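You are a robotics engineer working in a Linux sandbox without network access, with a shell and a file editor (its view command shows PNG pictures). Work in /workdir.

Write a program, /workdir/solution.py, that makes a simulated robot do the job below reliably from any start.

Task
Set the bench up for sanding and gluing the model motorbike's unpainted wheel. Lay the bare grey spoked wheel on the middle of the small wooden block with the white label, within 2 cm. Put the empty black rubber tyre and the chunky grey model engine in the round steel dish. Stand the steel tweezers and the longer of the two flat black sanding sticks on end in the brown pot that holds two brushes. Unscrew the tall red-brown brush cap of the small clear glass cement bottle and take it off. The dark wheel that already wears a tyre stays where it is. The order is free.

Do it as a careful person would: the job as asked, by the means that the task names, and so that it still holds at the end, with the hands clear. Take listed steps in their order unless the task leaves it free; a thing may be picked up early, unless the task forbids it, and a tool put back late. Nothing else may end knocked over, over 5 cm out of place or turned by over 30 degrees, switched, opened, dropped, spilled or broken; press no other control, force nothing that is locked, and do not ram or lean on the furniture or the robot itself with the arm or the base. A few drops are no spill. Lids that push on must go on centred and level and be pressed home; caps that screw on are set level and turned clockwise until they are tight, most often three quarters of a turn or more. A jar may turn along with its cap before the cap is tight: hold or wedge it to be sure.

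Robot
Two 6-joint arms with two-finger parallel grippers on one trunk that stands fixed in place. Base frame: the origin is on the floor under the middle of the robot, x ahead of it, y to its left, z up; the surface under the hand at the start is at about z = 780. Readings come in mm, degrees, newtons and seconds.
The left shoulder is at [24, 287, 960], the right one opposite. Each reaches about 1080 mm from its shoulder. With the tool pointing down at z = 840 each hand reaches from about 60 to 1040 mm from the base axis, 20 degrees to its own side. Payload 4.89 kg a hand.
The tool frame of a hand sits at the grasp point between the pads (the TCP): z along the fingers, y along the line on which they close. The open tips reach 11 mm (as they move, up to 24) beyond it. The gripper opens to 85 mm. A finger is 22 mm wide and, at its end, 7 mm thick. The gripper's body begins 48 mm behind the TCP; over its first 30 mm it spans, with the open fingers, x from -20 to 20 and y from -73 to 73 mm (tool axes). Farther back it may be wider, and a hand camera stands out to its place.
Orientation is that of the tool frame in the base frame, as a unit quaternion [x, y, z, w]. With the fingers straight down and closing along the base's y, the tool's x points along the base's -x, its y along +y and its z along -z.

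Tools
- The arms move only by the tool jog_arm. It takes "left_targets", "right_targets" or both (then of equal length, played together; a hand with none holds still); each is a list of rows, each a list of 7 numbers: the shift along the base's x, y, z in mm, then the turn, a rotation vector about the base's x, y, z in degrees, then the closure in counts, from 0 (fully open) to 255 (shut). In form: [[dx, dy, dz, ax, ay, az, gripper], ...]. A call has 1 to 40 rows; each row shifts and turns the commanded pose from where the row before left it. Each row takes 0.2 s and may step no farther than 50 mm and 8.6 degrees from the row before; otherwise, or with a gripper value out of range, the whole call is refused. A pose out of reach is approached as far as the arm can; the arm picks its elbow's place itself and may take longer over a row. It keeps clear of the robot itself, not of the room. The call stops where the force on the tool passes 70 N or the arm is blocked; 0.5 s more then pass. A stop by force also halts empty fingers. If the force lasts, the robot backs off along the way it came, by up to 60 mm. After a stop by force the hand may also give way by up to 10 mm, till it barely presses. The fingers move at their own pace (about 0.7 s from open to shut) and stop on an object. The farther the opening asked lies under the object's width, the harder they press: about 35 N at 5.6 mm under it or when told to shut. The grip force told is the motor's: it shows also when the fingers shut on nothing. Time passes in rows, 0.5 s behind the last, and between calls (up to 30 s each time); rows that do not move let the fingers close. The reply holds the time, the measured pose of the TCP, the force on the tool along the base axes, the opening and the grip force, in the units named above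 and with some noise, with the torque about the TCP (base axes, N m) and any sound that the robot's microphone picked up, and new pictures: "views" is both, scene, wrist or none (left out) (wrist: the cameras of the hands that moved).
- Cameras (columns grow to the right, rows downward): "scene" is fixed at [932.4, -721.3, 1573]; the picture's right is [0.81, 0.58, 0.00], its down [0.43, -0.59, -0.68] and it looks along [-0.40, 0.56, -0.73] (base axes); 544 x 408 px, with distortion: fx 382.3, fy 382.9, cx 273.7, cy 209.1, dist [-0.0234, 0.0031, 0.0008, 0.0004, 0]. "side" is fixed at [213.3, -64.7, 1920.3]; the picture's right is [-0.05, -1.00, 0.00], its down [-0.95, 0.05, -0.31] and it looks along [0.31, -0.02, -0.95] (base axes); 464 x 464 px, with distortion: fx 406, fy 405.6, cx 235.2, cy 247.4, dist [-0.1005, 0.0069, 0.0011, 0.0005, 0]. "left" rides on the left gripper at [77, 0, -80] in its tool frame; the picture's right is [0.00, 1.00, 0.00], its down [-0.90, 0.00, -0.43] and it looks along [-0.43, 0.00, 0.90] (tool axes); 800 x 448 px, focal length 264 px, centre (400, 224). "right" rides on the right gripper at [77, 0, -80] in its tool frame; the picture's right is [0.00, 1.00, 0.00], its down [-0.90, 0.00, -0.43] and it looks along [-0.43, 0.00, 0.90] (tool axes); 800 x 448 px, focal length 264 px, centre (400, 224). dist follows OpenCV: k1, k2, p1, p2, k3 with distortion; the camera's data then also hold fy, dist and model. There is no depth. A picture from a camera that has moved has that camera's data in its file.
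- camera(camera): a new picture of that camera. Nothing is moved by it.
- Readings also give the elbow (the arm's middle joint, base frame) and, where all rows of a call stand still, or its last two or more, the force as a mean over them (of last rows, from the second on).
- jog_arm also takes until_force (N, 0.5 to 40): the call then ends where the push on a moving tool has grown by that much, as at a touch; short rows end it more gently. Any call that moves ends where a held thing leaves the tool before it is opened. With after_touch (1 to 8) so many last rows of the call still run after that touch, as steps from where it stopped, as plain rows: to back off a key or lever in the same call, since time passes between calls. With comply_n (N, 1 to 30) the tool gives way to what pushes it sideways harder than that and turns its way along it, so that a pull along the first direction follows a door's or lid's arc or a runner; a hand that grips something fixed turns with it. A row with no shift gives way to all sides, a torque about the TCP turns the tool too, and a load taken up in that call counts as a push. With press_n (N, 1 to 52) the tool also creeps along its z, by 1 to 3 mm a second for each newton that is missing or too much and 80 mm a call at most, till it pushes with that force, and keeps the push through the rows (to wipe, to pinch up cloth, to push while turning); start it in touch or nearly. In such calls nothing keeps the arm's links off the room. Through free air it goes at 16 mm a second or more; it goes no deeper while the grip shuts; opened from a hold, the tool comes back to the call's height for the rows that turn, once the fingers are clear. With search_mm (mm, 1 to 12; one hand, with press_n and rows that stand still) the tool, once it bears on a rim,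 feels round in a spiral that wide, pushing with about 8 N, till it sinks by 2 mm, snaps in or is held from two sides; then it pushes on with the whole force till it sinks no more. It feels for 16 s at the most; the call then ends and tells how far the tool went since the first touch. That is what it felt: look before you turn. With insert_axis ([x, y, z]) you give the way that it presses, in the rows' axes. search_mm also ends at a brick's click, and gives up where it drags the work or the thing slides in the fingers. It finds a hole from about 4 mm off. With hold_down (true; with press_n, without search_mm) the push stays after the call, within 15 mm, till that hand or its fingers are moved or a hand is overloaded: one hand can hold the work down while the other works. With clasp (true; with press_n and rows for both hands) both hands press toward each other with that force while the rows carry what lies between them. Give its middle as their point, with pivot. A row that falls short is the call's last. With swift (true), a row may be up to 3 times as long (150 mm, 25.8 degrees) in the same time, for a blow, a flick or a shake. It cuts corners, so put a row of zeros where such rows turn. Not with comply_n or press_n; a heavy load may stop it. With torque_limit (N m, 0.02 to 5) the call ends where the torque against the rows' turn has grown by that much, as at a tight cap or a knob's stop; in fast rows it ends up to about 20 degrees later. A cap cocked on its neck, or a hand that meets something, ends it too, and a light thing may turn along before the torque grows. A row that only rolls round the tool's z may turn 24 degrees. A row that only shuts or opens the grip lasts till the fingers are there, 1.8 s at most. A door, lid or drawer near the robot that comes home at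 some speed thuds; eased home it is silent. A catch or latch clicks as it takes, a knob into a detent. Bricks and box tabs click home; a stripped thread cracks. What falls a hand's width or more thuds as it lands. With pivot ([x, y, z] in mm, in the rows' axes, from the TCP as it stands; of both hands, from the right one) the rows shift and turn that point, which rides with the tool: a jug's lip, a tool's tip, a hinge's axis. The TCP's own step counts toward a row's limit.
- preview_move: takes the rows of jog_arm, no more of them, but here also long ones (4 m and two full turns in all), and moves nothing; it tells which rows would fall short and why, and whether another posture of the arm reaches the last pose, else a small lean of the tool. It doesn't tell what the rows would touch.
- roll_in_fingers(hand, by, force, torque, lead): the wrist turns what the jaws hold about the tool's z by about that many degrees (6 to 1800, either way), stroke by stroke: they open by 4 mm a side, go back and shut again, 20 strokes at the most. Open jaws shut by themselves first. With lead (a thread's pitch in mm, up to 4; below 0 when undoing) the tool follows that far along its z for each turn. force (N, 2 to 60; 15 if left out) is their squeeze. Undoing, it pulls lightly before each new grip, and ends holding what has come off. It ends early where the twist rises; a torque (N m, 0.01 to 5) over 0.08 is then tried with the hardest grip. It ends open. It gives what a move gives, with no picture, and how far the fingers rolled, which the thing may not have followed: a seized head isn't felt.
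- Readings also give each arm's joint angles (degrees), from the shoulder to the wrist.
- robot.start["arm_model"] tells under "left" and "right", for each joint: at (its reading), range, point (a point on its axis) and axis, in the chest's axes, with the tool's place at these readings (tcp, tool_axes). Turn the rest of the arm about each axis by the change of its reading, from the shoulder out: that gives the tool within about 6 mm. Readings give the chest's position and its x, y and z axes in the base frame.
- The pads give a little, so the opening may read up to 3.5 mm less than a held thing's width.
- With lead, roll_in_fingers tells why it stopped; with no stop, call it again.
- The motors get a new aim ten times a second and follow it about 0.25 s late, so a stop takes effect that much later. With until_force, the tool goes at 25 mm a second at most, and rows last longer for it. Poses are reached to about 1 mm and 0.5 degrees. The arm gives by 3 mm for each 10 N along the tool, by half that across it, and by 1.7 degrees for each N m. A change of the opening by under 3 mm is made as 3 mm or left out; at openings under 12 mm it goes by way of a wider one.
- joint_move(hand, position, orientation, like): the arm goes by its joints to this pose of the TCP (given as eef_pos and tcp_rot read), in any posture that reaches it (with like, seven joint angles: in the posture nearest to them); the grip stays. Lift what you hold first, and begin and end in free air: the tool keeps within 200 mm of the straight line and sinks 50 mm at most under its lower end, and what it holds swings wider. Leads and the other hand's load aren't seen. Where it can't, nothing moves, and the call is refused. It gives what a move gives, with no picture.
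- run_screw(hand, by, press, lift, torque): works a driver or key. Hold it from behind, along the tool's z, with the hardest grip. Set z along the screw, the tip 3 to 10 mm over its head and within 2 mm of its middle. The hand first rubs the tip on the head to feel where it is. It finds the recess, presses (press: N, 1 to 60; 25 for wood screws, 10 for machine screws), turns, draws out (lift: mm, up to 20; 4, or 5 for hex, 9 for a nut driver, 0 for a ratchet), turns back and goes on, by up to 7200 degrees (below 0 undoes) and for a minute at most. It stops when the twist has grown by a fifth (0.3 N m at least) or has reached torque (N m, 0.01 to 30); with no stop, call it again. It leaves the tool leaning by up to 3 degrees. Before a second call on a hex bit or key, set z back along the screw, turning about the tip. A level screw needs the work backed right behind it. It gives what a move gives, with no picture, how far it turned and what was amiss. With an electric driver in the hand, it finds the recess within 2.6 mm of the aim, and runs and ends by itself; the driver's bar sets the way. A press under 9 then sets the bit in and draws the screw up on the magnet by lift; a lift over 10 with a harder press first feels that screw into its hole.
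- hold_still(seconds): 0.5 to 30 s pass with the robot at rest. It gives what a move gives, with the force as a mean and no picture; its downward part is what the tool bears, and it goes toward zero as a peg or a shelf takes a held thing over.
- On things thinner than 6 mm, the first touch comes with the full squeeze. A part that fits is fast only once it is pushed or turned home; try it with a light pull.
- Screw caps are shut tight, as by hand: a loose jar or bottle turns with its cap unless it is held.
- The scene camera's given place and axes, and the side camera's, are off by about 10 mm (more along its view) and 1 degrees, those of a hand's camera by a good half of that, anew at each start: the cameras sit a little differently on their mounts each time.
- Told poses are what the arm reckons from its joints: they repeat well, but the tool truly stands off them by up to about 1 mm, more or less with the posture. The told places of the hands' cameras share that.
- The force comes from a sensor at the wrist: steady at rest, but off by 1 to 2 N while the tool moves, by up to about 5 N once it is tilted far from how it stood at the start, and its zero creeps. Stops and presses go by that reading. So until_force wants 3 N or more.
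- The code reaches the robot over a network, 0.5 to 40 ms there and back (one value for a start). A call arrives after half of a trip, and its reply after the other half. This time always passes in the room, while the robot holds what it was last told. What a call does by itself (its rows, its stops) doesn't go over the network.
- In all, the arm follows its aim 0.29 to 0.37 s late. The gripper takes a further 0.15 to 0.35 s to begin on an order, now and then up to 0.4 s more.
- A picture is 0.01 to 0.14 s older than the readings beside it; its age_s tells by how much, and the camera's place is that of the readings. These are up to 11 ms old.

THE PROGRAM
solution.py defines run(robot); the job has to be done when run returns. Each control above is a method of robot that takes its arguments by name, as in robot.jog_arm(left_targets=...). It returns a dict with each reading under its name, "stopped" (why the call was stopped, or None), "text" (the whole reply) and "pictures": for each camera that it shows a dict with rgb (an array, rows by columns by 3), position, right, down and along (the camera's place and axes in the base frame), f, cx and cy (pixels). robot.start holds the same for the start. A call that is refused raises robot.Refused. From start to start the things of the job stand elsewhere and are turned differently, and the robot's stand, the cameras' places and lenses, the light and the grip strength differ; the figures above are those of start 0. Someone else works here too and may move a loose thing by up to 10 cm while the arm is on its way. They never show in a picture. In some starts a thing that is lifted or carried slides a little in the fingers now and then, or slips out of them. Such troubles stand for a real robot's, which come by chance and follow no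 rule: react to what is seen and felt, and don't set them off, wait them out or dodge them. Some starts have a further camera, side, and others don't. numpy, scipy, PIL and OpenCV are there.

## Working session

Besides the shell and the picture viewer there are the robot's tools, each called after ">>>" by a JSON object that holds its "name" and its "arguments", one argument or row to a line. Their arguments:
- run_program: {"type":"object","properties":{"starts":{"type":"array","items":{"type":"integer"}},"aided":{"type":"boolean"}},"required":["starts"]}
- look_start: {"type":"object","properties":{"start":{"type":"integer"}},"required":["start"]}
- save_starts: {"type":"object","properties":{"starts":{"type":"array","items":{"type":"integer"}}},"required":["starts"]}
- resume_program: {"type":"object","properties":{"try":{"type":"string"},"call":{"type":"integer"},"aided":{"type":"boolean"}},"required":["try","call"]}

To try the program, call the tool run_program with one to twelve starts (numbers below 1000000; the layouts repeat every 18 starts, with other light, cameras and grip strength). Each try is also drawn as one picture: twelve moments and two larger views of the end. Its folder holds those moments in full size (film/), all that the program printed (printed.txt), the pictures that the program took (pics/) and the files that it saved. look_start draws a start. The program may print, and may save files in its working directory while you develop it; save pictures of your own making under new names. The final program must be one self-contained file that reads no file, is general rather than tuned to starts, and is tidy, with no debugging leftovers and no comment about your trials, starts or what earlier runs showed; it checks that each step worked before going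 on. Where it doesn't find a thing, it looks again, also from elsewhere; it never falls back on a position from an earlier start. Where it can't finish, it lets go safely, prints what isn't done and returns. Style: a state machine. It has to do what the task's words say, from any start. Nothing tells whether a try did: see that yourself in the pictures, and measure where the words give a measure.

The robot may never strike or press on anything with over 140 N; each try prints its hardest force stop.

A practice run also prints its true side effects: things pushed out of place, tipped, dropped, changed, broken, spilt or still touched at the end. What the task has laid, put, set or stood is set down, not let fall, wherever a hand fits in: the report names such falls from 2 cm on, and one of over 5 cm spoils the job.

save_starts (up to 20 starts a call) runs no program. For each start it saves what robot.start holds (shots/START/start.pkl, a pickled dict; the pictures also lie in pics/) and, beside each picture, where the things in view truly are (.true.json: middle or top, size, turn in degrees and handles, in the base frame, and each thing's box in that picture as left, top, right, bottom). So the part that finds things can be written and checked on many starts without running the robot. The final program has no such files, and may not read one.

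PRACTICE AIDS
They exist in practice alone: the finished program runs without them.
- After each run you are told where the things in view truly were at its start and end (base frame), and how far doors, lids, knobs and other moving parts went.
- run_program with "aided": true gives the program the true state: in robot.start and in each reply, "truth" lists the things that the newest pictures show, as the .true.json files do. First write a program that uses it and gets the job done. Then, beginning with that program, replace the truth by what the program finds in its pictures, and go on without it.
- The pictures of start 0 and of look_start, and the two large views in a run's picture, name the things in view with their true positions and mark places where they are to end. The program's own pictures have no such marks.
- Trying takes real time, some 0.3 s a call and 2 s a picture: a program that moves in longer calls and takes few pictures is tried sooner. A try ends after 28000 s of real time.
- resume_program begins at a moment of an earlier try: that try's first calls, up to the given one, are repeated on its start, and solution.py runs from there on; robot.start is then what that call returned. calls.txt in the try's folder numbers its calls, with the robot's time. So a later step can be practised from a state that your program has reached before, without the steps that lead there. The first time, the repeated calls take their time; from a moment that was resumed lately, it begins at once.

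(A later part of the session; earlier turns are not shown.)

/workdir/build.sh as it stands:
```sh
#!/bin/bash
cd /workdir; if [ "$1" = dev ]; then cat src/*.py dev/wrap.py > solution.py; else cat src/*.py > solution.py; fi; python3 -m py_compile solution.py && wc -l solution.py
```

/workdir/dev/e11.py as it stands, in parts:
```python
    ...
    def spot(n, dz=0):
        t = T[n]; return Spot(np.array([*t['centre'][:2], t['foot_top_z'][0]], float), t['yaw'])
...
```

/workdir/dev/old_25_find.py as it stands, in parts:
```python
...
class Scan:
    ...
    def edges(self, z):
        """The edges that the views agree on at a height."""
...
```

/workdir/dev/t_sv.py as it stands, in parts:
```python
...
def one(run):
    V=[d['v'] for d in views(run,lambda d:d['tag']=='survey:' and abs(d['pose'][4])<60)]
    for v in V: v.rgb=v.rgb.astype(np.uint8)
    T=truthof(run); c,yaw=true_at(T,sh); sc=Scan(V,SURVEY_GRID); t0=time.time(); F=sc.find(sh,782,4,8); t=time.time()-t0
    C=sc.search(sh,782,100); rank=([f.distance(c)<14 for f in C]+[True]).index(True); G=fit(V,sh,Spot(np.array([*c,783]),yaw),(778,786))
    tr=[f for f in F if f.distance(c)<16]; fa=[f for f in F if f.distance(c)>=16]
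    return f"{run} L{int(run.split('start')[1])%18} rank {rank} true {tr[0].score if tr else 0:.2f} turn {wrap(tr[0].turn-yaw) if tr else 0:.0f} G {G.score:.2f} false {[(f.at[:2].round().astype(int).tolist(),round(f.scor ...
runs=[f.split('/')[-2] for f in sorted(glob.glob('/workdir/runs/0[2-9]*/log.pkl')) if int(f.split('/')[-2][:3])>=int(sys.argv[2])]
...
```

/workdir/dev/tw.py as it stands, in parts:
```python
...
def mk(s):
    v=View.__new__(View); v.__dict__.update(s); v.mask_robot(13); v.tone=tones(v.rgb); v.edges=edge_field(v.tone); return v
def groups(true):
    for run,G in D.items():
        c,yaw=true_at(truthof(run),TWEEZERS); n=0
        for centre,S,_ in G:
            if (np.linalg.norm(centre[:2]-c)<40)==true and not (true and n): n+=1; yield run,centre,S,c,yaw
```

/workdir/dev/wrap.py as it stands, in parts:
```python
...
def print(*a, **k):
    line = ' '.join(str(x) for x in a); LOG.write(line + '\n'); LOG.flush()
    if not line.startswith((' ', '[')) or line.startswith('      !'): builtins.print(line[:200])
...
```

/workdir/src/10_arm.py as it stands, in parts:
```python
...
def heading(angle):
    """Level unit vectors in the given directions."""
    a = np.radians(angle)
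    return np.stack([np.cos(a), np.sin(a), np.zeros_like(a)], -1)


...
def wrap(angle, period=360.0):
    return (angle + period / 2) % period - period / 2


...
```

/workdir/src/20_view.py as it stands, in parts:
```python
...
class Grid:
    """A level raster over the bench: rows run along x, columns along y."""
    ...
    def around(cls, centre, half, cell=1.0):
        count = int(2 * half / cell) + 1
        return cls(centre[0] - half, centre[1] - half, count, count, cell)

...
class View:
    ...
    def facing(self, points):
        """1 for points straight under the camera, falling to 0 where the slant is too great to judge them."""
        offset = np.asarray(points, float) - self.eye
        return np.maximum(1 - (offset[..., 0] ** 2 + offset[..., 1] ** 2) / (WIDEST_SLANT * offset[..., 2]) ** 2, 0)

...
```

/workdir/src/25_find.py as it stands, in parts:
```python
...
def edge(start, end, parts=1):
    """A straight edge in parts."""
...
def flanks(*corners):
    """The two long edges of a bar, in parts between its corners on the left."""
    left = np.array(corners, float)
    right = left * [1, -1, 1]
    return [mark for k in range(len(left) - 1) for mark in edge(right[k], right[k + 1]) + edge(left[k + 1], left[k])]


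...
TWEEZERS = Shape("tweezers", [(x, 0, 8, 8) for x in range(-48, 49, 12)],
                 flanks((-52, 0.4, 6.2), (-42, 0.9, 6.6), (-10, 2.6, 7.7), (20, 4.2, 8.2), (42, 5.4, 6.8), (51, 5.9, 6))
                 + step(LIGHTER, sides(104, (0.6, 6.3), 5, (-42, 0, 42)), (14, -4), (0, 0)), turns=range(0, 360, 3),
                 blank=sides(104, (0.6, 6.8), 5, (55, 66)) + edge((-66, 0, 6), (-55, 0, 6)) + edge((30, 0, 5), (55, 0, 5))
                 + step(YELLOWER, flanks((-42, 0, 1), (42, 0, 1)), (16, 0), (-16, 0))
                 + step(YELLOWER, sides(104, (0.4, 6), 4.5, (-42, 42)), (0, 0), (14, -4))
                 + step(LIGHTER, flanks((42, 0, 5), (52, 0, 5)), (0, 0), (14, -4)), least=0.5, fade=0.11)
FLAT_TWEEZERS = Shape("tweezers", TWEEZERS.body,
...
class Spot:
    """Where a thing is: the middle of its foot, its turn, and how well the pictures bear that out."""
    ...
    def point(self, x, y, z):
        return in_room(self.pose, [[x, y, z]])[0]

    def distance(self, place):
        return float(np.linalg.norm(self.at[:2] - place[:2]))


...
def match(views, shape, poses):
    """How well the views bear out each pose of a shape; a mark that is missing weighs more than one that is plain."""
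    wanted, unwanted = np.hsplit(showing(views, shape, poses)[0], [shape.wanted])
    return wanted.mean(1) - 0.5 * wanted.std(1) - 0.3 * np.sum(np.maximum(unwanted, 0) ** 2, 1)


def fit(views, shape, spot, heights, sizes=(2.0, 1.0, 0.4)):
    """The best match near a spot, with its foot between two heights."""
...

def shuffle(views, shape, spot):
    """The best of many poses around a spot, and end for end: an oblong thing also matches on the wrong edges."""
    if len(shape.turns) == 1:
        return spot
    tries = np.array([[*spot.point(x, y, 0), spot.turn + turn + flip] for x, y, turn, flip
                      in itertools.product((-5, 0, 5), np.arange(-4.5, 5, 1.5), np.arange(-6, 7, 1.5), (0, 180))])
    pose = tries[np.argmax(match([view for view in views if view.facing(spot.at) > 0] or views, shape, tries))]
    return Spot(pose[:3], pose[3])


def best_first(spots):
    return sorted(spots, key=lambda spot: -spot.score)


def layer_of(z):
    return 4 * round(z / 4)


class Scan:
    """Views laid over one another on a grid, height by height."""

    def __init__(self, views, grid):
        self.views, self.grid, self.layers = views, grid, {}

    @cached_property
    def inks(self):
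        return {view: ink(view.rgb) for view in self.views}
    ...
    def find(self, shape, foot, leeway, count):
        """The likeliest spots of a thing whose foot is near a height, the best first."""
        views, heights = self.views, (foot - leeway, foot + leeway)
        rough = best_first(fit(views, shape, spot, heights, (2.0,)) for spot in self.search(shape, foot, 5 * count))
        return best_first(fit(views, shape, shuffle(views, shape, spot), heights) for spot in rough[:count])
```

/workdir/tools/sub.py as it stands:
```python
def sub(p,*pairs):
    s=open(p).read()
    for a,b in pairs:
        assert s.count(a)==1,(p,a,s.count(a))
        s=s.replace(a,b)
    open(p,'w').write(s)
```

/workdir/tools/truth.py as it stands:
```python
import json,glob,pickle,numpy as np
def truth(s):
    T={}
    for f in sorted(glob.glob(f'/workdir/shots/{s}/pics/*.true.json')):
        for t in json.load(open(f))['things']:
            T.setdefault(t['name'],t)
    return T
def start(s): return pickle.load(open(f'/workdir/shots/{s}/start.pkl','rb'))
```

```bash
cd /workdir; python3 - <<'E'
import sys; sys.path.insert(0,'tools')
from sub import sub
s=open('src/25_find.py').read()
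old=s[s.index('def shuffle('):s.index('def layer_of(')]
sub('src/25_find.py',(old,'''def best_first(spots):
    return sorted(spots, key=lambda spot: -spot.score)


def refine(views, shape, spot, heights):
    """The best match around a spot, and end for end: an oblong thing also matches on the wrong edges."""
    views, starts = [view for view in views if view.facing(spot.at) > 0], []
    for flip in (0, 180) if len(shape.turns) > 1 and views else ():
        tries = np.array([[*spot.point(x, y, 0)[:2], np.mean(heights), spot.turn + turn + flip] for x, y, turn
                          in itertools.product((-5, 0, 5), np.arange(-4.5, 5, 1.5), np.arange(-7.5, 8, 1.5))])
        pose = tries[np.argmax(match(views, shape, tries))]
        starts.append(Spot(pose[:3], pose[3]))
    return best_first(fit(views, shape, start, heights) for start in [spot, *starts])[0]


'''),
('best_first(fit(views, shape, shuffle(views, shape, spot), heights) for spot in rough[:count])','best_first(refine(views, shape, spot, heights) for spot in rough[:count])'),
('''edge((-66, 0, 6), (-55, 0, 6)) + edge((30, 0, 5), (55, 0, 5))
''','''edge((-66, 0, 6), (-55, 0, 6)) + edge((30, 0, 5), (55, 0, 5))
                 + edge((55, 0, 3), (70, 0, 3)) + flanks((-42, 7.1, 0), (0, 9.5, 0))
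'''))
E
./build.sh dev; grep -n shuffle -r src dev/wrap.py; cat > dev/t_cl.py <<'E'
"""Close looks of logged runs: true and false scores of the real pipeline."""
from tw import *
import multiprocessing as mp
def one(item):
    run,centre,S,c,yaw=item; V=[mk(s) for s in S]; t0=time.time(); F=Scan(V,Grid.around(centre,161.5,1.5)).find(TWEEZERS,782,4,8)
    tr=[f for f in F if f.distance(c)<16]; fa=[f for f in F if f.distance(c)>=16 and f.distance(centre)<60]
    return run,np.linalg.norm(centre[:2]-c),tr and (tr[0].score,((tr[0].at[:2]-c)@np.array([heading(yaw)[:2],heading(yaw+90)[:2]]).T).round(1),round(tr[0].at[2]),round(wrap(tr[0].turn-yaw))),fa and (fa[0].score,fa[0].at.round()),time.time()-t0
for run,d,tr,fa,t in map(one,itertools.chain(groups(True),groups(False))):
    if d<60 or fa and fa[0]>0.36: print(run,f"{d:.0f}",tr and f"true {tr[0]:.2f} {tr[1:]}",fa and f"false {fa[0]:.2f} {fa[1]}",f"{t:.0f}s",flush=True)
E
cat dev/tw.py; cd dev; timeout 570 python3 t_cl.py
```

```text
2011 solution.py
import sys,os; os.environ['OMP_NUM_THREADS']=os.environ['OPENBLAS_NUM_THREADS']='1'; sys.path.insert(0,'/workdir/tools')
from replay import *
cv2.setNumThreads(1)
D=pickle.load(open('/tmp/tw.pkl','rb'))
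def mk(s):
    v=View.__new__(View); v.__dict__.update(s); v.mask_robot(13); v.tone=tones(v.rgb); v.edges=edge_field(v.tone); return v
def groups(true):
    for run,G in D.items():
        c,yaw=true_at(truthof(run),TWEEZERS); n=0
        for centre,S,_ in G:
            if (np.linalg.norm(centre[:2]-c)<40)==true and not (true and n): n+=1; yield run,centre,S,c,yaw
024_start110 7 true 0.71 (array([ 0.5, -0.6]), 782, 1) false 0.26 [751.  95. 782.] 5s
024_start111 8 true 0.76 (array([ 1. , -0.9]), 784, 0) [] 5s
024_start112 12 true 0.73 (array([ 1.5, -2. ]), 784, 0) [] 5s
025_start113 4 true 0.53 (array([ 0.7, -0.8]), 784, 1) [] 5s
025_start114 12 true 0.68 (array([ 2.2, -1.3]), 781, 1) false 0.16 [702. -19. 780.] 5s
025_start115 9 true 0.79 (array([ 1.4, -0.2]), 780, -1) false 0.40 [572.  40. 780.] 3s
027_start118 3 true 0.65 (array([-0.8,  0.2]), 781, 1) false 0.42 [549. -40. 779.] 3s
027_start119 5 true 0.74 (array([-4.6, -1.6]), 782, 0) [] 2s
027_start120 10 true 0.71 (array([-0.8, -2.1]), 783, 0) false 0.29 [652.  90. 778.] 3s
028_start121 5 true 0.64 (array([-1.8, -1.3]), 783, 0) false 0.17 [736. 149. 778.] 3s
028_start122 6 true 0.73 (array([ 0.4, -2.4]), 782, 0) false 0.22 [626. 113. 780.] 2s
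028_start123 9 true 0.66 (array([ 1.7, -2.5]), 783, -1) false 0.24 [687.  48. 780.] 3s
029_start124 1 true 0.63 (array([0.7, 0.4]), 780, 0) [] 3s
029_start125 4 true 0.68 (array([ 2.9, -3. ]), 782, 0) false 0.15 [682. -22. 778.] 3s
029_start126 7 true 0.61 (array([-0.1, -2.6]), 778, 0) false 0.27 [644.  25. 780.] 3s
030_start127 6 true 0.63 (array([-4.1, -4.1]), 779, 0) [] 3s
030_start128 6 true 0.73 (array([0.7, 0.7]), 783, 1) [] 2s
030_start129 7 true 0.74 (array([ 0.2, -0.8]), 783, 0) [] 2s
031_start130 8 true 0.73 (array([ 2. , -1.8]), 784, 0) [] 3s
031_start131 14 true 0.58 (array([ 3.4, -1.1]), 784, 0) [] 2s
031_start132 4 true 0.64 (array([ 0.3, -0.3]), 780, 1) [] 3s
032_start133 10 true 0.81 (array([ 0.1, -0.9]), 780, 0) false 0.36 [570.  39. 780.] 3s
032_start134 11 true 0.58 (array([ 1. , -1.4]), 780, -1) [] 2s
032_start135 8 true 0.83 (array([ 1.2, -1.8]), 783, 0) false 0.24 [683.  63. 778.] 3s
033_start136 2 true 0.65 (array([0.4, 0.8]), 781, 1) false 0.42 [548. -40. 780.] 3s
033_start151 4 true 0.82 (array([0.2, 0.5]), 780, 0) false 0.38 [571.  41. 780.] 3s
033_start152 9 true 0.60 (array([ 2. , -1.5]), 778, -1) false 0.37 [815. -74. 778.] 2s
028_start121 515 [] false 0.63 [ 353. -230.  778.] 3s
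028_start122 334 [] false 0.53 [ 584. -256.  778.] 2s
030_start129 126 [] false 0.60 [565.  53. 781.] 3s
031_start131 564 [] false 0.38 [422. 481. 783.] 3s
033_start136 561 [] false 0.46 [1042. -364.  782.] 3s
033_start136 362 [] false 0.38 [ 734. -332.  779.] 2s
033_start152 357 [] false 0.41 [ 825. -466.  780.] 2s
033_start152 199 [] false 0.36 [ 862. -236.  780.] 2s
```

```bash
cd /workdir; for r in 028_start121 028_start122 030_start129; do echo == $r; grep -n "tweezers" runs/$r/log.txt | cut -c1-230 | head -14; done; grep -n "def truthof" -A12 tools/data.py
```

```text
== 028_start121
6:      tweezers: [748. 109.]0.71 [787. 392.]0.54 [567. 361.]0.47 [ 829. -236.]0.45 err [1.  0.6] turn -1
12:[67 t86 r148] start:tweezers
15:      look tweezers at [747.7 108.5]: [567. 361.]0.47 [ 829. -236.]0.45 [749. 107.]0.68c
16:      located tweezers [749.1 107.3 778. ] 116 s 0.68 err [ 2.3 -0.6] turn -1
18:[91 t121 r199] approach:tweezers
19:approach: the tweezers is no longer where it was
20:[97 t135 r218] recover:tweezers
21:[99 t136 r220] start:tweezers
23:      look tweezers at [749.1 107.3]: [879. 107.]0.50 [749. 237.]0.50 [619. 107.]0.50 [749. -23.]0.50 [567. 361.]0.47 [ 829. -236.]0.45 [747. 111.]0.69c
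24:      located tweezers [747.  110.5 782.6] 116 s 0.69 err [0.2 2.6] turn -1
26:[111 t144 r236] approach:tweezers
27:[117 t150 r247] take:tweezers
31:      ~124 steel tweezers [745. 108. 788.] -> [746. 107. 803.] yaw 114.0->114.0
32:      ~126 steel tweezers [746. 107. 803.] -> [502.  14. 858.] yaw 114.0->142.0
== 028_start122
6:      tweezers: [630.  69.]0.72 [328. 377.]0.49 [806. 310.]0.45 [639. 289.]0.44 err [-2.6 -0.7] turn 0
12:[67 t87 r154] start:tweezers
15:      look tweezers at [630.4  69.2]: [328. 377.]0.49 [806. 310.]0.45 [639. 289.]0.44 [630.  69.]0.66c
16:      located tweezers [629.8  69.1 778. ] -86 s 0.66 err [-3.2 -0.8] turn 1
18:[91 t122 r208] approach:tweezers
19:[97 t130 r217] take:tweezers
22:      ~104 steel tweezers [633.  70. 788.] -> [633.  70. 803.] yaw -86.0->-86.0
23:      ~106 steel tweezers [633.  70. 803.] -> [ 581. -246.  863.] yaw -86.0->-92.0
24:      ~107 steel tweezers [ 581. -246.  863.] -> [ 582. -256.  785.] yaw -92.0->-99.0
27:[107 t145 r261] recover:tweezers
28:[109 t147 r263] find_fallen:tweezers
30:      look tweezers at [ 576.9 -244.9]: [ 707. -245.]0.50 [ 577. -115.]0.50 [ 447. -245.]0.50 [ 577. -375.]0.50 [ 580. -282.]0.43c
31:      look tweezers at [ 706.9 -244.9]: [ 577. -115.]0.50 [ 447. -245.]0.50 [ 577. -375.]0.50 [ 591. -253.]0.43 [ 592. -255.]0.43
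32:      look tweezers at [ 576.9 -114.9]: [ 447. -245.]0.50 [ 577. -375.]0.50 [ 591. -253.]0.43 [ 592. -255.]0.43
== 030_start129
6:      tweezers: [681.  27.]0.73 [696. 282.]0.47 [414. 250.]0.45 [404. 275.]0.45 err [-3.  -0.6] turn -1
12:[67 t92 r183] start:tweezers
15:      look tweezers at [681.4  26.7]: [696. 282.]0.47 [414. 250.]0.45 [404. 275.]0.45 [683.  27.]0.70c
16:      located tweezers [683.4  27.2 784.1] -128 s 0.70 err [-1.  -0.1] turn -0
18:[91 t133 r240] approach:tweezers
19:[99 t149 r258] take:tweezers
22:      ~103 steel tweezers [686.  26. 788.] -> [686.  27. 803.] yaw -129.0->-129.0
23:      ~105 steel tweezers [686.  27. 803.] -> [ 322. -234.  903.] yaw -129.0->-177.0
24:      ~106 steel tweezers [ 322. -234.  903.] -> [ 334. -213.  784.] yaw -177.0->-171.0
28:[106 t163 r297] recover:tweezers
29:[108 t165 r299] find_fallen:tweezers
31:      look tweezers at [ 321.9 -230.2]: [ 452. -230.]0.50 [ 322. -100.]0.50 [ 192. -230.]0.50 [ 322. -360.]0.50 [ 334. -216.]0.72c [ 334. -217.]0.70c [ 334. -214.]0.61c
32:      located tweezers [ 333.8 -216.3  781.1] -172 s 0.72 err [ 0.2 -5.3] turn -1
33:[120 t174 r318] start:tweezers
34:def truthof(run):
35-    T=truth(int(run.split('start')[1])%18); T['steel parts dish']=dict(centre=T['dish']['top']); return T
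36-_C={}
37-def get(run):
38-    if run not in _C: _C[run]=(loadc(run)[0],truthof(run))
39-    return _C[run]
40-def rect(v,c,yaw,z,half,cell,img=None):
41-    a=np.arange(-half[0],half[0]+1e-6,cell); b=np.arange(-half[1],half[1]+1e-6,cell)
42-    P=np.array([*c[:2],z])+a[None,:,None]*heading(yaw)-b[:,None,None]*heading(yaw+90)
43-    u=v.project(P).astype(np.float32)
44-    return cv2.remap(v.rgb if img is None else img,u[...,0],u[...,1],cv2.INTER_CUBIC), cv2.remap(v.free,u[...,0],u[...,1],cv2.INTER_LINEAR)
45-
46-NAMES={'wheel':'grey spoked wheel','tyre':'black rubber tyre','engine':'grey model engine','tweezers':'steel tweezers','sanding stick':'broad sanding stick','cement bottle':'glass cement bottle','wooden block':'wooden display base','steel dish':'steel parts dish','brush pot':'brush pot'}
```

```bash
cd /workdir; sed -i 's/(0, 0), (14, -4)), least=0.5, fade=0.11)/(0, 0), (14, -4)), least=0.48, fade=0.1)/' src/25_find.py; ./build.sh dev; timeout 570 python3 dev/t_plan2.py 1 0
```

```text
2011 solution.py
0 l t0 22/32 | r t0 20/11 | l t0 34/2 | l t-30 39/30 o22 | r t-30 21/0 o22 | hold l 110/60 -3 17 | [-93. -22.] 10s
1 l t0 23/32 | l t0 28/11 | l t0 27/2 | l t-30 26/30 o22 | r t-30 19/2 o22 | hold r -60/-60 1 28 | [-43.  75.] 9s
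2 l t0 31/32 | r t0 22/11 | l t0 17/2 | l t-20 16/11 o22 | l t-30 18/30 o22 | hold l 110/70 -3 23 | [-85.  -5.] 9s
3 l t0 30/22 | l t0 48/11 | l t0 47/2 | r t-20 12/22 o22 | r t-30 21/1 o22 | hold r -70/-70 1 23 | [-53.  65.]D 10s
4 l t-15 16/33 | l t0 35/11 | l t0 35/2 | l t-30 31/17 o22 | l t-30 30/12 o22 | hold r -70/-70 1 19 | [-63.  45.] 9s
5 l t0 28/32 | r t0 48/11 | l t0 37/2 | l t-30 16/30 o22 | l t-40 16/6D o22 | hold r -70/-70 1 21 | [-68.  57.] 10s
6 l t0 23/32 | l t0 47/11 | l t0 48/2 | r t-30 21/30 o22 | r t-30 20/30 o22 | hold r -70/-70 1 23 | [-53.  65.]D 10s
7 l t0 13/32 | l t0 21/11 | l t0 33/2 | r t-30 17/30 o22 | r t-30 16/18 CROWD o22 | hold r -60/-60 1 28 | [-43.  75.] 11s
8 l t0 49/32 | r t0 40/11 | l t0 27/2 | l t-30 21/2 o22 | r t-40 5/27 o22 | hold l 115/65 -3 7 | [-93. -12.] 9s
9 l t0 20/32 | l t0 34/11 | l t0 34/2 | l t-30 23/1 o22 | l t-30 24/12 o22 | hold r -70/-70 1 19 | [-63.  45.] 10s
10 r t0 18/32 | l t0 50/11 | l t0 50/2 | l t-30 17/30 o22 | r t-30 21/3 o22 | hold r -70/-70 1 23 | [-53.  65.]D 9s
11 l t0 15/32 | r t0 32/11 | l t0 23/2 | l t-30 28/2 o22 | l t-30 12/20D o22 | hold r -60/-60 1 26 | [-33.  85.] 9s
12 l t0 19/32 | l t0 31/11 | l t0 32/2 | l t-30 22/30 o22 | l t-40 19/6 o22 | hold r -110/-70 -3 22 | [-75.  21.]D 9s
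13 l t0 39/32 | l t0 34/11 | l t0 33/2 | r t-30 24/30 o22 | l t-40 18/8 o22 | hold r -105/-55 -3 21 | [-44.  89.]D 9s
14 l t0 11/32 | r t0 30/11 | l t0 50/2 | l t-40 23/27 o22 | r t-30 17/12 o22 | hold r -60/-60 1 26 | [-33.  85.] 8s
15 l t0 11/32 | r t0 50/11 | l t0 44/2 | l t-30 13/30 o22 | r t-30 13/3 o22 | hold l 100/80 -3 21 | [-65.  85.] 8s
16 l t0 16/28 | l t0 26/11 | l t0 27/2 | l t-30 8/3 o22 | l t-30 24/30 o22 | hold r -60/-60 1 24 | [-33.  85.] 8s
17 l t0 21/32 | r t0 25/11 | l t0 39/2 | l t-30 20/30 o22 | r t-30 21/2 o22 | hold l 100/80 -3 23 | [-65.  85.] 8s
```

>>> {"name": "run_program", "arguments": {
  "starts": [149,169,170]
}}

```text
start 149: the program ran to its end; ended at 648 s after 475 calls; force stops 0; side effects: none; picture: runs/034_start149/film.png
truly, at the start (base frame, mm): grey spoked wheel middle [780.0, 76.0, 791.0], turned -75.0 degrees; wooden display base middle [471.0, 448.0, 789.0], turned 155.0 degrees; black rubber tyre middle [787.0, 222.0, 790.0]; dish top [351.0, 37.0, 794.0], turned -102.0 degrees; grey model engine middle [671.0, 135.0, 796.0], turned -133.0 degrees; steel tweezers middle [726.0, -13.0, 788.0], turned -155.0 degrees; brush pot middle [408.0, -106.0, 822.0], turned -104.0 degrees; broad sanding stick middle [802.0, -200.0, 785.0], turned -154.0 degrees; glass cement bottle middle [829.0, -88.0, 806.0], turned -94.0 degrees; timer dial middle [575.0, -285.0, 828.0], turned to 0.0 degrees (shut 0.0, open 355.0); green paint brush middle [414.0, -125.0, 848.0], turned -14.0 degrees; lamp head middle [740.0, 518.0, 1173.0], turned to 0.0 degrees (shut -25.0, open 45.0); white paint brush middle [393.0, -119.0, 848.0], turned -15.0 degrees; kitchen timer middle [575.0, -285.0, 797.0], turned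 -90.0 degrees; right mouse button middle [656.0, -185.0, 810.0], turned to -0.0 degrees (shut 0.0, open 2.0); left mouse button middle [653.0, -150.0, 810.0], turned to -0.0 degrees (shut 0.0, open 2.0)
truly, at the end (base frame, mm): grey spoked wheel middle [471.0, 447.0, 803.0], turned -45.0 degrees; wooden display base middle [471.0, 448.0, 789.0], turned 155.0 degrees; black rubber tyre middle [344.0, 49.0, 814.0]; dish top [351.0, 37.0, 794.0], turned -102.0 degrees; grey model engine middle [360.0, 30.0, 807.0], turned -129.0 degrees; steel tweezers middle [430.0, -121.0, 840.0], turned 139.0 degrees; brush pot middle [408.0, -106.0, 822.0], turned -104.0 degrees; broad sanding stick middle [381.0, -96.0, 855.0], turned 149.0 degrees; glass cement bottle middle [829.0, -88.0, 806.0], turned -94.0 degrees; wooden stirrer middle [557.0, 655.0, 781.0], turned -88.0 degrees; yellow paint brush middle [592.0, 640.0, 782.0], turned -96.0 degrees; blue paint brush middle [631.0, 665.0, 783.0], turned -85.0 degrees; pencil middle [600.0, -525.0, 784.0], turned -2.0 degrees; red paint brush middle [666.0, 655.0, 782.0], turned -92.0 degrees; magnifying glass middle [650.0, -650.0, 789.0], turned -20.0 degrees
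truly, parts that move: timer dial turns from 0 (shut) to 355 (open) degrees: 0 at the start, 0 to 0 on the way, 0 at the end; lamp head turns from -25 (shut) to 45 (open) degrees: 0 at the start, 0 to 0 on the way, 0 at the end; right mouse button turns from 0 (shut) to 2 (open) degrees: -0 at the start, -0 to -0 on the way, -0 at the end; left mouse button turns from 0 (shut) to 2 (open) degrees: -0 at the start, -0 to -0 on the way, -0 at the end; tweezer leg turns from 0 (shut) to 6 (open) degrees: -0 at the start, -0 to 1.6 on the way, -0 at the end; scroll wheel turns from 0 (shut) to 360 (open) degrees: 0 at the start, 0 to 0 on the way, 0 at the end; nipper handle turns from 0 (shut) to 18 (open) degrees: -0 at the start, -0 to -0 on the way, -0 at the end
The job is done.
end calls 475 t 648 real 1242 rss 653

start 169: the program ran to its end; ended at 1084 s after 867 calls; force stops 0; side effects: none; picture: runs/034_start169/film.png
truly, at the start (base frame, mm): grey spoked wheel middle [730.0, 26.0, 791.0], turned -75.0 degrees; wooden display base middle [269.0, 194.0, 789.0], turned 46.0 degrees; black rubber tyre middle [737.0, 172.0, 790.0]; dish top [230.0, 8.0, 794.0], turned 90.0 degrees; grey model engine middle [722.0, -71.0, 796.0], turned -89.0 degrees; steel tweezers middle [592.0, 45.0, 788.0], turned 3.0 degrees; brush pot middle [274.0, -380.0, 822.0], turned 43.0 degrees; broad sanding stick middle [752.0, -250.0, 785.0], turned -154.0 degrees; glass cement bottle middle [779.0, -138.0, 806.0], turned -94.0 degrees; timer dial middle [525.0, -335.0, 828.0], turned to 0.0 degrees (shut 0.0, open 355.0); kitchen timer middle [525.0, -335.0, 797.0], turned -90.0 degrees; right mouse button middle [606.0, -235.0, 810.0], turned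 to -0.0 degrees (shut 0.0, open 2.0); left mouse button middle [603.0, -200.0, 810.0], turned to -0.0 degrees (shut 0.0, open 2.0); scroll wheel middle [612.0, -217.0, 802.0], turned to 0.0 degrees (shut 0.0, open 360.0); black computer mouse middle [580.0, -219.0, 801.0], turned -87.0 degrees; tweezer leg middle [584.0, 39.0, 788.0], turned to -0.0 degrees (shut 0.0, open 6.0)
truly, at the end (base frame, mm): grey spoked wheel middle [269.0, 194.0, 803.0], turned -85.0 degrees; wooden display base middle [269.0, 194.0, 789.0], turned 46.0 degrees; black rubber tyre middle [237.0, 13.0, 814.0]; dish top [230.0, 8.0, 794.0], turned 90.0 degrees; grey model engine middle [211.0, 2.0, 807.0], turned -69.0 degrees; steel tweezers middle [268.0, -365.0, 835.0], turned -88.0 degrees; brush pot middle [274.0, -380.0, 822.0], turned 42.0 degrees; broad sanding stick middle [266.0, -365.0, 849.0], turned 110.0 degrees; glass cement bottle middle [778.0, -138.0, 806.0], turned -93.0 degrees; wooden stirrer middle [507.0, 605.0, 781.0], turned -88.0 degrees; yellow paint brush middle [542.0, 590.0, 782.0], turned -96.0 degrees; pencil middle [550.0, -575.0, 784.0], turned -2.0 degrees; white paint brush middle [292.0, -375.0, 847.0], turned 127.0 degrees; blue paint brush middle [581.0, 615.0, 783.0], turned -85.0 degrees; green paint brush middle [287.0, -371.0, 846.0], turned 131.0 degrees; tweezer leg middle [274.0, -361.0, 842.0], turned to -0.0 degrees (shut 0.0, open 6.0)
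truly, parts that move: timer dial turns from 0 (shut) to 355 (open) degrees: 0 at the start, 0 to 0 on the way, 0 at the end; right mouse button turns from 0 (shut) to 2 (open) degrees: -0 at the start, -0 to -0 on the way, -0 at the end; left mouse button turns from 0 (shut) to 2 (open) degrees: -0 at the start, -0 to -0 on the way, -0 at the end; scroll wheel turns from 0 (shut) to 360 (open) degrees: 0 at the start, 0 to 0 on the way, 0 at the end; tweezer leg turns from 0 (shut) to 6 (open) degrees: -0 at the start, -0 to -0 on the way, -0 at the end; lamp head turns from -25 (shut) to 45 (open) degrees: 0 at the start, 0 to 0 on the way, 0 at the end; nipper handle turns from 0 (shut) to 18 (open) degrees: -0 at the start, -0 to -0 on the way, -0 at the end; turntable switch turns from 0 (shut) to 24 (open) degrees: -0 at the start, -0 to -0 on the way, -0 at the end
start: the sanding stick is not to be seen
start: the sanding stick is not to be seen
start: the sanding stick is not to be seen
start: the sanding stick is not to be seen
start: the sanding stick is not to be seen
Not done: the sanding stick is not at the brush pot
end calls 867 t 1084 real 2044 rss 1108

start 170: the program ran to its end; ended at 691 s after 528 calls; force stops 0; side effects: none; picture: runs/034_start170/film.png
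truly, at the start (base frame, mm): grey spoked wheel middle [640.0, -73.0, 788.0], turned -142.0 degrees; wooden display base middle [546.0, 179.0, 789.0], turned -107.0 degrees; black rubber tyre middle [887.0, 122.0, 790.0]; dish top [439.0, -46.0, 794.0], turned 69.0 degrees; grey model engine middle [750.0, 54.0, 796.0], turned 33.0 degrees; steel tweezers middle [797.0, -86.0, 788.0], turned 50.0 degrees; brush pot middle [362.0, -297.0, 822.0], turned -83.0 degrees; broad sanding stick middle [902.0, -300.0, 785.0], turned -154.0 degrees; glass cement bottle middle [929.0, -188.0, 806.0], turned -94.0 degrees; timer dial middle [675.0, -385.0, 828.0], turned to 0.0 degrees (shut 0.0, open 355.0); kitchen timer middle [675.0, -385.0, 797.0], turned -90.0 degrees; right mouse button middle [756.0, -285.0, 810.0], turned to -0.0 degrees (shut 0.0, open 2.0); left mouse button middle [753.0, -251.0, 810.0], turned to -0.0 degrees (shut 0.0, open 2.0); black computer mouse middle [730.0, -269.0, 801.0], turned -87.0 degrees; green paint brush middle [375.0, -312.0, 848.0], turned 8.0 degrees; white paint brush middle [353.0, -315.0, 848.0], turned 7.0 degrees
truly, at the end (base frame, mm): grey spoked wheel middle [545.0, 180.0, 803.0], turned -106.0 degrees; wooden display base middle [546.0, 179.0, 789.0], turned -107.0 degrees; black rubber tyre middle [434.0, -38.0, 813.0]; dish top [439.0, -46.0, 794.0], turned 69.0 degrees; grey model engine middle [448.0, -67.0, 807.0], turned 30.0 degrees; steel tweezers middle [333.0, -299.0, 840.0], turned 53.0 degrees; brush pot middle [362.0, -297.0, 822.0], turned -83.0 degrees; broad sanding stick middle [389.0, -289.0, 855.0], turned 32.0 degrees; glass cement bottle middle [930.0, -188.0, 806.0], turned -93.0 degrees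; white paint brush middle [354.0, -315.0, 848.0], turned 7.0 degrees; tweezer leg middle [336.0, -305.0, 848.0], turned to -0.0 degrees (shut 0.0, open 6.0); green paint brush middle [374.0, -312.0, 848.0], turned 8.0 degrees
truly, parts that move: timer dial turns from 0 (shut) to 355 (open) degrees: 0 at the start, 0 to 0 on the way, 0 at the end; right mouse button turns from 0 (shut) to 2 (open) degrees: -0 at the start, -0 to -0 on the way, -0 at the end; left mouse button turns from 0 (shut) to 2 (open) degrees: -0 at the start, -0 to -0 on the way, -0 at the end; lamp head turns from -25 (shut) to 45 (open) degrees: 0 at the start, 0 to 0 on the way, 0 at the end; tweezer leg turns from 0 (shut) to 6 (open) degrees: -0 at the start, -0 to 4.6 on the way, -0 at the end; scroll wheel turns from 0 (shut) to 360 (open) degrees: 0 at the start, 0 to 0 on the way, 0 at the end; nipper handle turns from 0 (shut) to 18 (open) degrees: -0 at the start, -0 to -0 on the way, -0 at the end; turntable switch turns from 0 (shut) to 24 (open) degrees: -0 at the start, -0 to -0 on the way, -0 at the end
      ! call 125: stopped in row 5 (left hand): the held thing left the tool; the commanded pose is now the measured one
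carry: the left hand was stopped: stopped in row 5 (left hand): the held thing left the tool; the commanded pose is now the measured one
hold_bottle: the hands can't meet at the bottle
The job is done.
end calls 528 t 691 real 1439 rss 677
```

```bash
cd /workdir; grep -n "" runs/034_start169/log.txt | sed -n '/start:sanding/,$p' | cut -c1-260 | head -70; echo; sed -n '/hold_bottle/,$p' runs/034_start170/log.txt | cut -c1-200 | head -20
```

```text
87:[301 t362 r753] start:sanding stick
88:      located brush pot [ 272.3 -379.8  778. ] 45 s 0.46 
89:      look sanding stick at [ 750.1 -249.5]: [543. 269.]0.26 [966. -17.]0.26 [796. 249.]0.25 [577.  38.]0.24 [1066.  -47.]0.22 [451. -22.]0.22 [ 751. -250.]0.53c [ 675. -329.]0.25
90:      located sanding stick [ 750.9 -249.6  782. ] -155 s 0.53 
91:      grasp right [ 704.4 -271.7  809.5 -154.6  -30. ]
92:[313 t380 r782] approach:sanding stick
93:[319 t390 r795] take:sanding stick
94:      feel 10.8 at [ 705.2 -271.5  808.5 -154.4  -29.9]
95:      squeeze 21.8 17.5
96:[325 t399 r807] carry:sanding stick
97:      located brush pot [ 272.3 -379.8  778. ] 45 s 0.46 
98:      seat [ 241.3 -331.2  903.1  -64.9   65.4] off [-15.6  15.5   9. ] m -10.0
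99:      droop -3.0
100:      seat [ 241.2 -331.1  901.8  -64.9   68.4] off [-15.6  15.5   9. ] m -13.1
101:[336 t411 r833] set_down:sanding stick
102:      feel 9.9 at [ 241.3 -331.9  902.7  -64.5   68.5]
103:[339 t421 r850] check_place:sanding stick
104:      look brush pot at [ 272.3 -379.8]: [ 402. -380.]0.29 [ 272. -250.]0.29 [ 272. -510.]0.29 [762. 519.]0.15 [502. 517.]0.15 [ 272. -379.]0.45c
105:      located brush pot [ 272. -379.  778.] 41 s 0.45 
106:      in_place sanding stick True [-101.  112.   13.]0.12
107:[351 t431 r874] start:cap
108:      look cement bottle at [ 777.6 -137.6]: [1081.    1.]0.31 [ 779. -137.]0.65c
109:      located cement bottle [ 778.6 -137.1  781.1] 0 s 0.65 
110:[363 t446 r894] hold_bottle:cap
111:      feel None at [ 776.3 -150.2  805.3 -100.   -60. ]
112:      holder right -100 turner -90
113:[371 t461 r912] reach_cap:cap
114:      feel None at [ 784.3 -127.3  848.3 -120.    35. ]
115:[375 t471 r931] turn_cap:cap
116:[379 t479 r947] turn_cap:cap
117:[383 t486 r965] turn_cap:cap
118:[387 t494 r980] turn_cap:cap
119:[391 t502 r998] turn_cap:cap
120:[395 t509 r1016] turn_cap:cap
121:[399 t517 r1032] turn_cap:cap
122:[401 t521 r1046] lift_cap:cap
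123:      pull 0.6
124:      pull 0.3
125:      feel None at [ 772.9 -127.3  902.8  -60.    35. ]
126:[405 t528 r1070] release_bottle:cap
127:[409 t536 r1087] lay_cap:cap
128:      feel 12.1 at [693.6 -78.  809.9 100.2 -54.9]
129:[414 t549 r1110] check_cap:cap
130:[426 t559 r1127] review:
131:      look wooden block at [269.7 194.2]: [400. 194.]0.50 [270. 324.]0.50 [140. 194.]0.50 [270.  64.]0.50 [270. 194.]0.84c
132:      located wooden block [269.5 194.  779.9] 47 s 0.84 
133:      in_place wheel True [ 0.  0. 16.]0.77
134:      look steel dish at [228.4   8.6]: [358.   9.]0.40 [228. 139.]0.40 [98.  9.]0.40 [ 228. -121.]0.40 [230.   8.]0.68c [230.   8.]0.68c
135:      located steel dish [230.4   8.  781.1] 0 s 0.68 
136:      in_place engine True [11.  5. -3.]0.34
137:      in_place tyre True [12. -0.  5.]0.30
138:      look brush pot at [ 272. -379.]: [ 402. -379.]0.29 [ 272. -249.]0.29 [ 272. -509.]0.29 [762. 519.]0.15 [502. 517.]0.15 [ 273. -379.]0.36c
139:      located brush pot [ 272.8 -378.7  779. ] 49 s 0.36 
140:      in_place tweezers True [-108.  127.   10.]0.35
141:      in_place sanding stick False [-103.  113.    7.]0.38
142:[464 t595 r1196] start:sanding stick
143:      located brush pot [ 272.8 -378.7  779. ] 49 s 0.36 
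144:      look sanding stick at [ 170.1 -266.1]: [ 300. -266.]0.37 [ 170. -136.]0.37 [  40. -266.]0.37 [ 170. -396.]0.37
145:      look sanding stick at [ 300.1 -266.1]: [ 170. -136.]0.37 [  40. -266.]0.37 [ 170. -396.]0.37
146:      look sanding stick at [ 170.1 -136.1]: [  40. -266.]0.37 [ 170. -396.]0.37
147:      look sanding stick at [  40.1 -266.1]: [ 170. -396.]0.37
148:      look sanding stick at [ 170.1 -396.1]: 
149:start: the sanding stick is not to be seen
150:[524 t661 r1307] recover:sanding stick
151:[524 t661 r1307] survey:sanding stick
152:      lamp [ 684.5  467.4 1166.9] true None mounts {'left': array([-0.4,  0. , -0.3, -5.3, -5.1,  1. ]), 'right': array([-0.2,  0.2,  0.2,  2.4, -1.8,  2.8])}
153:      sanding stick: [ 790. -269.]0.28 [792. 248.]0.17 [795. 250.]0.17 [313. 236.]0.16 [807. 259.]0.15 [1066.  -47.]0.15 [451. -21.]0.15 [451. -21.]0.15 [897. -94.]0.14 [544. 289.]0.14 [227. 151.]0.14 [966. -17.]0.14 [ 229. -433.]0.12 
154:[600 t735 r1466] start:sanding stick
155:      located brush pot [ 272.8 -378.7  779. ] 49 s 0.36 
156:      look sanding stick at [ 789.7 -268.6]: [ 677. -329.]0.26

[410 t499 r996] hold_bottle:cap
hold_bottle: the hands can't meet at the bottle
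[410 t499 r997] recover:cap
[412 t503 r1001] start:cap
      look cement bottle at [ 928.5 -187.6]: [1058. -188.]0.45 [928. -58.]0.45 [ 798. -188.]0.45 [ 928. -318.]0.45 [ 900. -474.]0.37 [ 928. -187.]0.64c
      located cement bottle [ 927.9 -187.1  782. ] 0 s 0.64 
[424 t516 r1020] hold_bottle:cap
      feel None at [ 921.3 -175.6  806.2  120.   -60. ]
      holder left 120 turner 70
[434 t538 r1048] reach_cap:cap
      feel None at [ 919.2 -194.4  849.2   40.    35. ]
[438 t547 r1068] turn_cap:cap
[442 t556 r1100] turn_cap:cap
[446 t564 r1125] turn_cap:cap
[450 t572 r1149] turn_cap:cap
[454 t581 r1176] turn_cap:cap
[458 t589 r1204] turn_cap:cap
[462 t597 r1234] turn_cap:cap
[464 t601 r1253] lift_cap:cap
      pull 2.7
```

View /workdir/runs/034_start169/film.png

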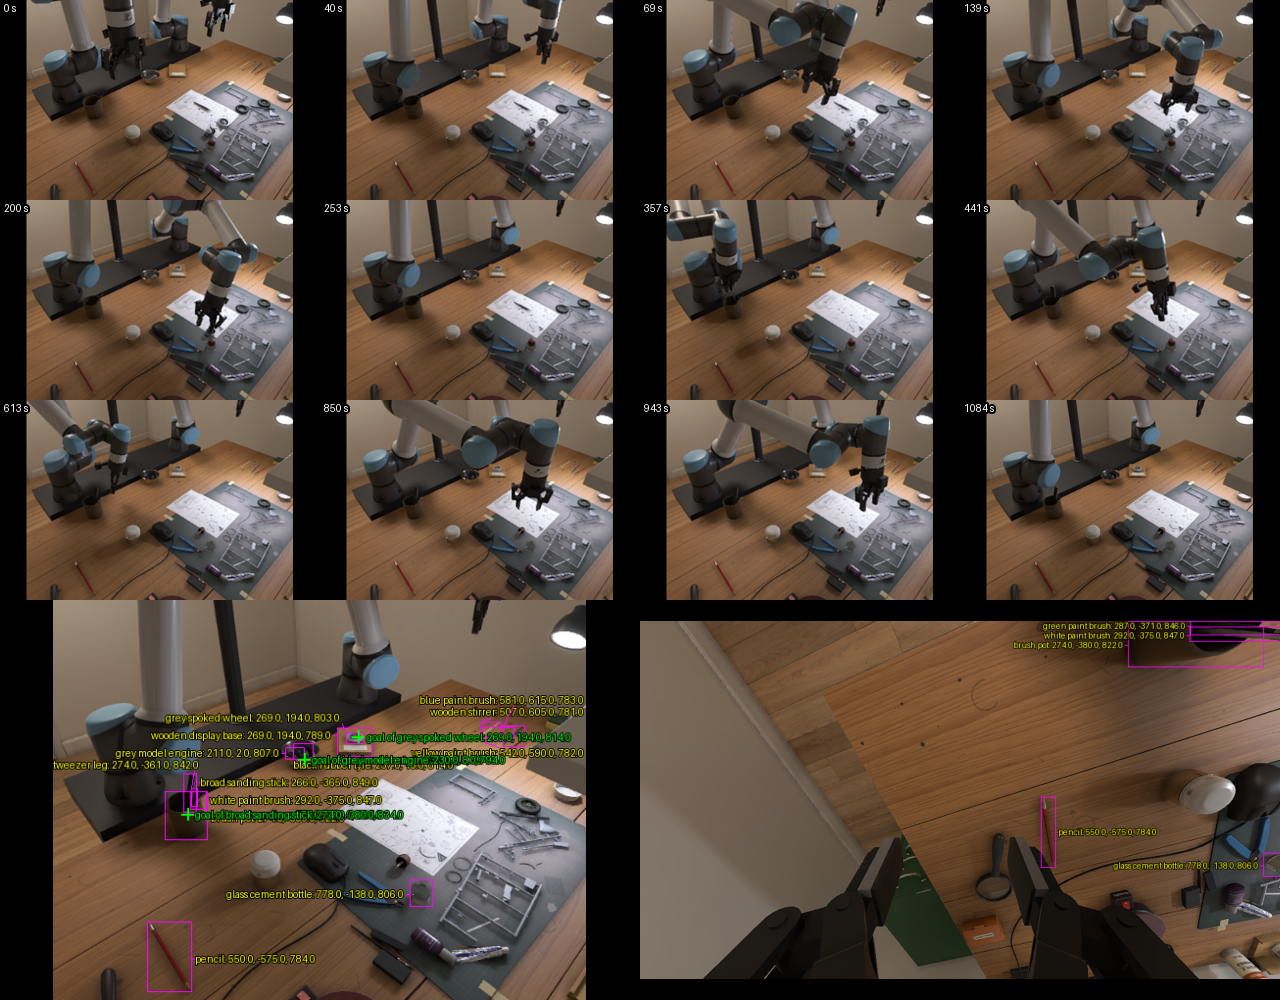

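```bash
cd /workdir; timeout 200 python3 dev/t_false.py "sanding stick"; grep -h "look sanding\|located sanding" runs/034_start169/log.txt | tail -32 | cut -c1-200; grep -h "in_place" runs/03*/log.txt runs/029*/log.txt | awk '{n=$2; s=$NF; sub(/.*\]/,"",s); print n, ($0~/True/), s}' | sort | awk '{k=$1" "$2; a[k]=a[k]" "$3} END{for(k in a) print k":"a[k]}'
```

```text
sanding stick
  start110 2 survey 0.53/0.26 looks 1 true 0.57 false []
  start111 3 survey 0.46/0.30 looks 1 true 0.52 false []
  start112 4 survey 0.48/0.28 looks 1 true 0.52 false []
  start113 5 survey 0.50/0.29 looks 1 true 0.56 false []
  start114 6 survey 0.48/0.30 looks 1 true 0.52 false []
  start115 7 survey 0.45/0.29 looks 1 true 0.57 false []
  start118 10 survey 0.45/0.29 looks 1 true 0.55 false []
  start119 11 survey 0.47/0.28 looks 1 true 0.53 false []
  start120 12 survey 0.50/0.27 looks 1 true 0.58 false []
  start121 13 survey 0.45/0.49 looks 7 true 0.6 false [((-500, -20), 0.88), ((-120, 220), 0.83), ((-100, 220), 0.64)]
  start122 14 survey 0.47/0.28 looks 44 true 0.56 false [((-60, 340), 0.39), ((0, -100), 0.38), ((20, -100), 0.33)]
  start123 15 survey 0.46/0.30 looks 3 true 0.53 false [((-220, 420), 0.74), ((-120, 20), 0.62), ((-240, 400), 0.28)]
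  start124 16 survey 0.50/0.28 looks 1 true 0.5 false [((-20, -140), 0.27)]
  start125 17 survey 0.51/0.34 looks 1 true 0.57 false [((-20, -140), 0.25)]
  start126 0 survey 0.52/0.31 looks 1 true 0.58 false [((-20, -140), 0.25)]
  start127 1 survey 0.46/0.30 looks 4 true 0.58 false [((-100, 140), 0.59), ((-220, 380), 0.55), ((-120, 140), 0.27)]
  start128 2 survey 0.54/0.33 looks 3 true 0.56 false [((-300, 0), 0.71), ((-280, -140), 0.67)]
  start129 3 survey 0.48/0.30 looks 4 true 0.6 false [('blk', 0.47), ((-20, -140), 0.26)]
  start130 4 survey 0.53/0.29 looks 1 true 0.57 false []
  start131 5 survey 0.46/0.30 looks 2 true 0.58 false [((-20, -140), 0.25)]
  start132 6 survey 0.45/0.31 looks 1 true 0.52 false [((-20, -140), 0.26)]
  start133 7 survey 0.48/0.29 looks 1 true 0.59 false []
  start134 8 survey 0.46/0.28 looks 13 true 0.55 false [((-20, -140), 0.27)]
  start135 9 survey 0.53/0.28 looks 1 true 0.57 false [((-20, -140), 0.24)]
  start136 10 survey 0.45/0.29 looks 1 true 0.56 false []
  start151 7 survey 0.46/0.27 looks 1 true 0.54 false []
  start152 8 survey 0.50/0.31 looks 1 true 0.56 false [((-20, -140), 0.26)]
  start149 5 survey 0.51/0.29 looks 1 true 0.6 false []
  start169 7 survey 0.47/0.27 looks 1 true 0.53 false []
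  start170 8 survey 0.52/0.29 looks 1 true 0.56 false [((-20, -140), 0.25)]
      look sanding stick at [ 750.1 -249.5]: [543. 269.]0.26 [966. -17.]0.26 [796. 249.]0.25 [577.  38.]0.24 [1066.  -47.]0.22 [451. -22.]0.22 [ 751. -250.]0.53c [ 675. -329.]0.25
      located sanding stick [ 750.9 -249.6  782. ] -155 s 0.53 
      look sanding stick at [ 170.1 -266.1]: [ 300. -266.]0.37 [ 170. -136.]0.37 [  40. -266.]0.37 [ 170. -396.]0.37
      look sanding stick at [ 300.1 -266.1]: [ 170. -136.]0.37 [  40. -266.]0.37 [ 170. -396.]0.37
      look sanding stick at [ 170.1 -136.1]: [  40. -266.]0.37 [ 170. -396.]0.37
      look sanding stick at [  40.1 -266.1]: [ 170. -396.]0.37
      look sanding stick at [ 170.1 -396.1]: 
      look sanding stick at [ 789.7 -268.6]: [ 677. -329.]0.26
      look sanding stick at [ 677.4 -329.1]: [ 676. -333.]0.24c
      look sanding stick at [ 787.8 -263.3]: [ 789. -264.]0.24c
tyre 1: 0.23 0.23 0.23 0.26 0.27 0.27 0.28 0.29 0.29 0.29 0.30 0.30 0.30 0.31 0.31 0.32 0.33 0.33 0.35 0.35 0.36 0.36 0.36 0.36 0.37 0.38 0.39 0.39 0.39 0.41
engine 1: 0.25 0.26 0.28 0.31 0.31 0.33 0.33 0.34 0.34 0.35 0.35 0.38 0.41 0.41 0.44 0.64 0.64 0.65 0.66 0.67 0.67 0.69 0.71 0.71 0.73 0.74 0.75 0.76 0.77 0.77
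tweezers 1: 0.22 0.22 0.23 0.23 0.24 0.24 0.25 0.26 0.26 0.26 0.26 0.27 0.27 0.27 0.28 0.28 0.28 0.29 0.29 0.30 0.30 0.31 0.33 0.33 0.34 0.34 0.34 0.35 0.36 0.38 0.41 0.43
sanding 0: 0.38
wheel 1: 0.75 0.75 0.76 0.77 0.77 0.77 0.77 0.78 0.78 0.78 0.78 0.78 0.79 0.79 0.79 0.79 0.79 0.79 0.79 0.79 0.79 0.80 0.80 0.80 0.80 0.80 0.80 0.80 0.82 0.83
sanding 1: 0.12 0.12 0.13 0.13 0.14 0.14 0.14 0.14 0.14 0.15 0.15 0.16 0.17 0.18 0.18 0.19 0.19 0.19 0.19 0.20 0.20 0.20 0.21 0.23 0.33 0.33 0.33 0.35 0.35 0.35
```

```bash
cd /workdir; grep -n "sanding" runs/028_start122/log.txt | grep -v "look sand" | cut -c1-200 | head -30; grep -h "in_place sanding" runs/03*/log.txt runs/029*/log.txt | awk '$NF~/0\.3/ || /\]0\.3/'; grep -h "in_place tweezers" runs/03*/log.txt runs/029*/log.txt | grep "\]0\.\(4\|3[5-9]\)"
```

```text
7:      sanding stick: [ 750. -199.]0.47 [ 752. -218.]0.28 [966.  34.]0.26 [542. 318.]0.25 err [-2.2  0.9] turn -1
62:[395 t521 r939] start:sanding stick
65:      located sanding stick [ 750.2 -199.1  782.6] -154 s 0.56 err [-1.8  0.9] turn -0
67:[407 t528 r955] approach:sanding stick
68:[415 t542 r971] take:sanding stick
71:      ~421 broad sanding stick [ 752. -199.  785.] -> [ 752. -199.  800.] yaw -155.0->-155.0
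72:      ~423 broad sanding stick [ 752. -199.  800.] -> [ 803. -189.  841.] yaw -155.0->175.0
73:      ~424 broad sanding stick [ 803. -189.  841.] -> [ 789. -190.  788.] yaw 175.0->-180.0
76:[424 t556 r992] recover:sanding stick
77:[426 t558 r994] find_fallen:sanding stick
86:      located sanding stick [ 788.1 -189.   785.6] -180 s 0.38 err [-0.9  1. ] turn 0
87:[512 t627 r1124] start:sanding stick
89:      located sanding stick [ 788.1 -189.   785.6] -180 s 0.38 err [-0.9  1. ] turn 0
91:[512 t627 r1125] approach:sanding stick
92:[518 t637 r1137] take:sanding stick
94:new: a finger came down on something beside the sanding stick
95:[519 t638 r1140] recover:sanding stick
96:[521 t640 r1143] start:sanding stick
106:      located sanding stick [ 788.3 -188.9  785.4] -180 s 0.37 err [-0.7  1.1] turn 0
108:[617 t712 r1289] approach:sanding stick
109:[625 t730 r1309] take:sanding stick
112:      ~631 broad sanding stick [ 789. -190.  788.] -> [ 789. -190.  803.] yaw 180.0->180.0
113:      ~633 broad sanding stick [ 790. -190.  803.] -> [740. 238. 856.] yaw 180.0->-145.0
114:      ~634 broad sanding stick [740. 238. 856.] -> [715. 251. 792.] yaw -145.0->-140.0
117:[634 t746 r1339] recover:sanding stick
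118:[636 t748 r1341] find_fallen:sanding stick
130:find_fallen: the sanding stick is not to be seen
131:[756 t857 r1602] recover:sanding stick
132:[756 t857 r1602] survey:sanding stick
134:      sanding stick: [716. 252.]0.32 [1057.    5.]0.16 [966.  34.]0.16 [900. -45.]0.14 [899. -44.]0.14 [542. 317.]0.13 [414. 415.]0.13 [ 347. -188.]0.08 err [1.2 1.3] turn -1
      in_place sanding stick True [ 11. 125.  -1.]0.33
      in_place sanding stick True [ 91. 138.   2.]0.33
      in_place sanding stick True [ 91. 137.   1.]0.33
      in_place sanding stick True [-103.  106.    4.]0.35
      in_place sanding stick True [ 91. 136.   3.]0.35
      in_place sanding stick True [ 90. 137.   4.]0.35
      in_place sanding stick False [-103.  113.    7.]0.38
      in_place tweezers True [-109.  129.    4.]0.38
      in_place tweezers True [-108.  127.   10.]0.35
      in_place tweezers True [-58.  84.  12.]0.43
      in_place tweezers True [-59.  87.  13.]0.41
      in_place tweezers True [-101.  160.    3.]0.36
```

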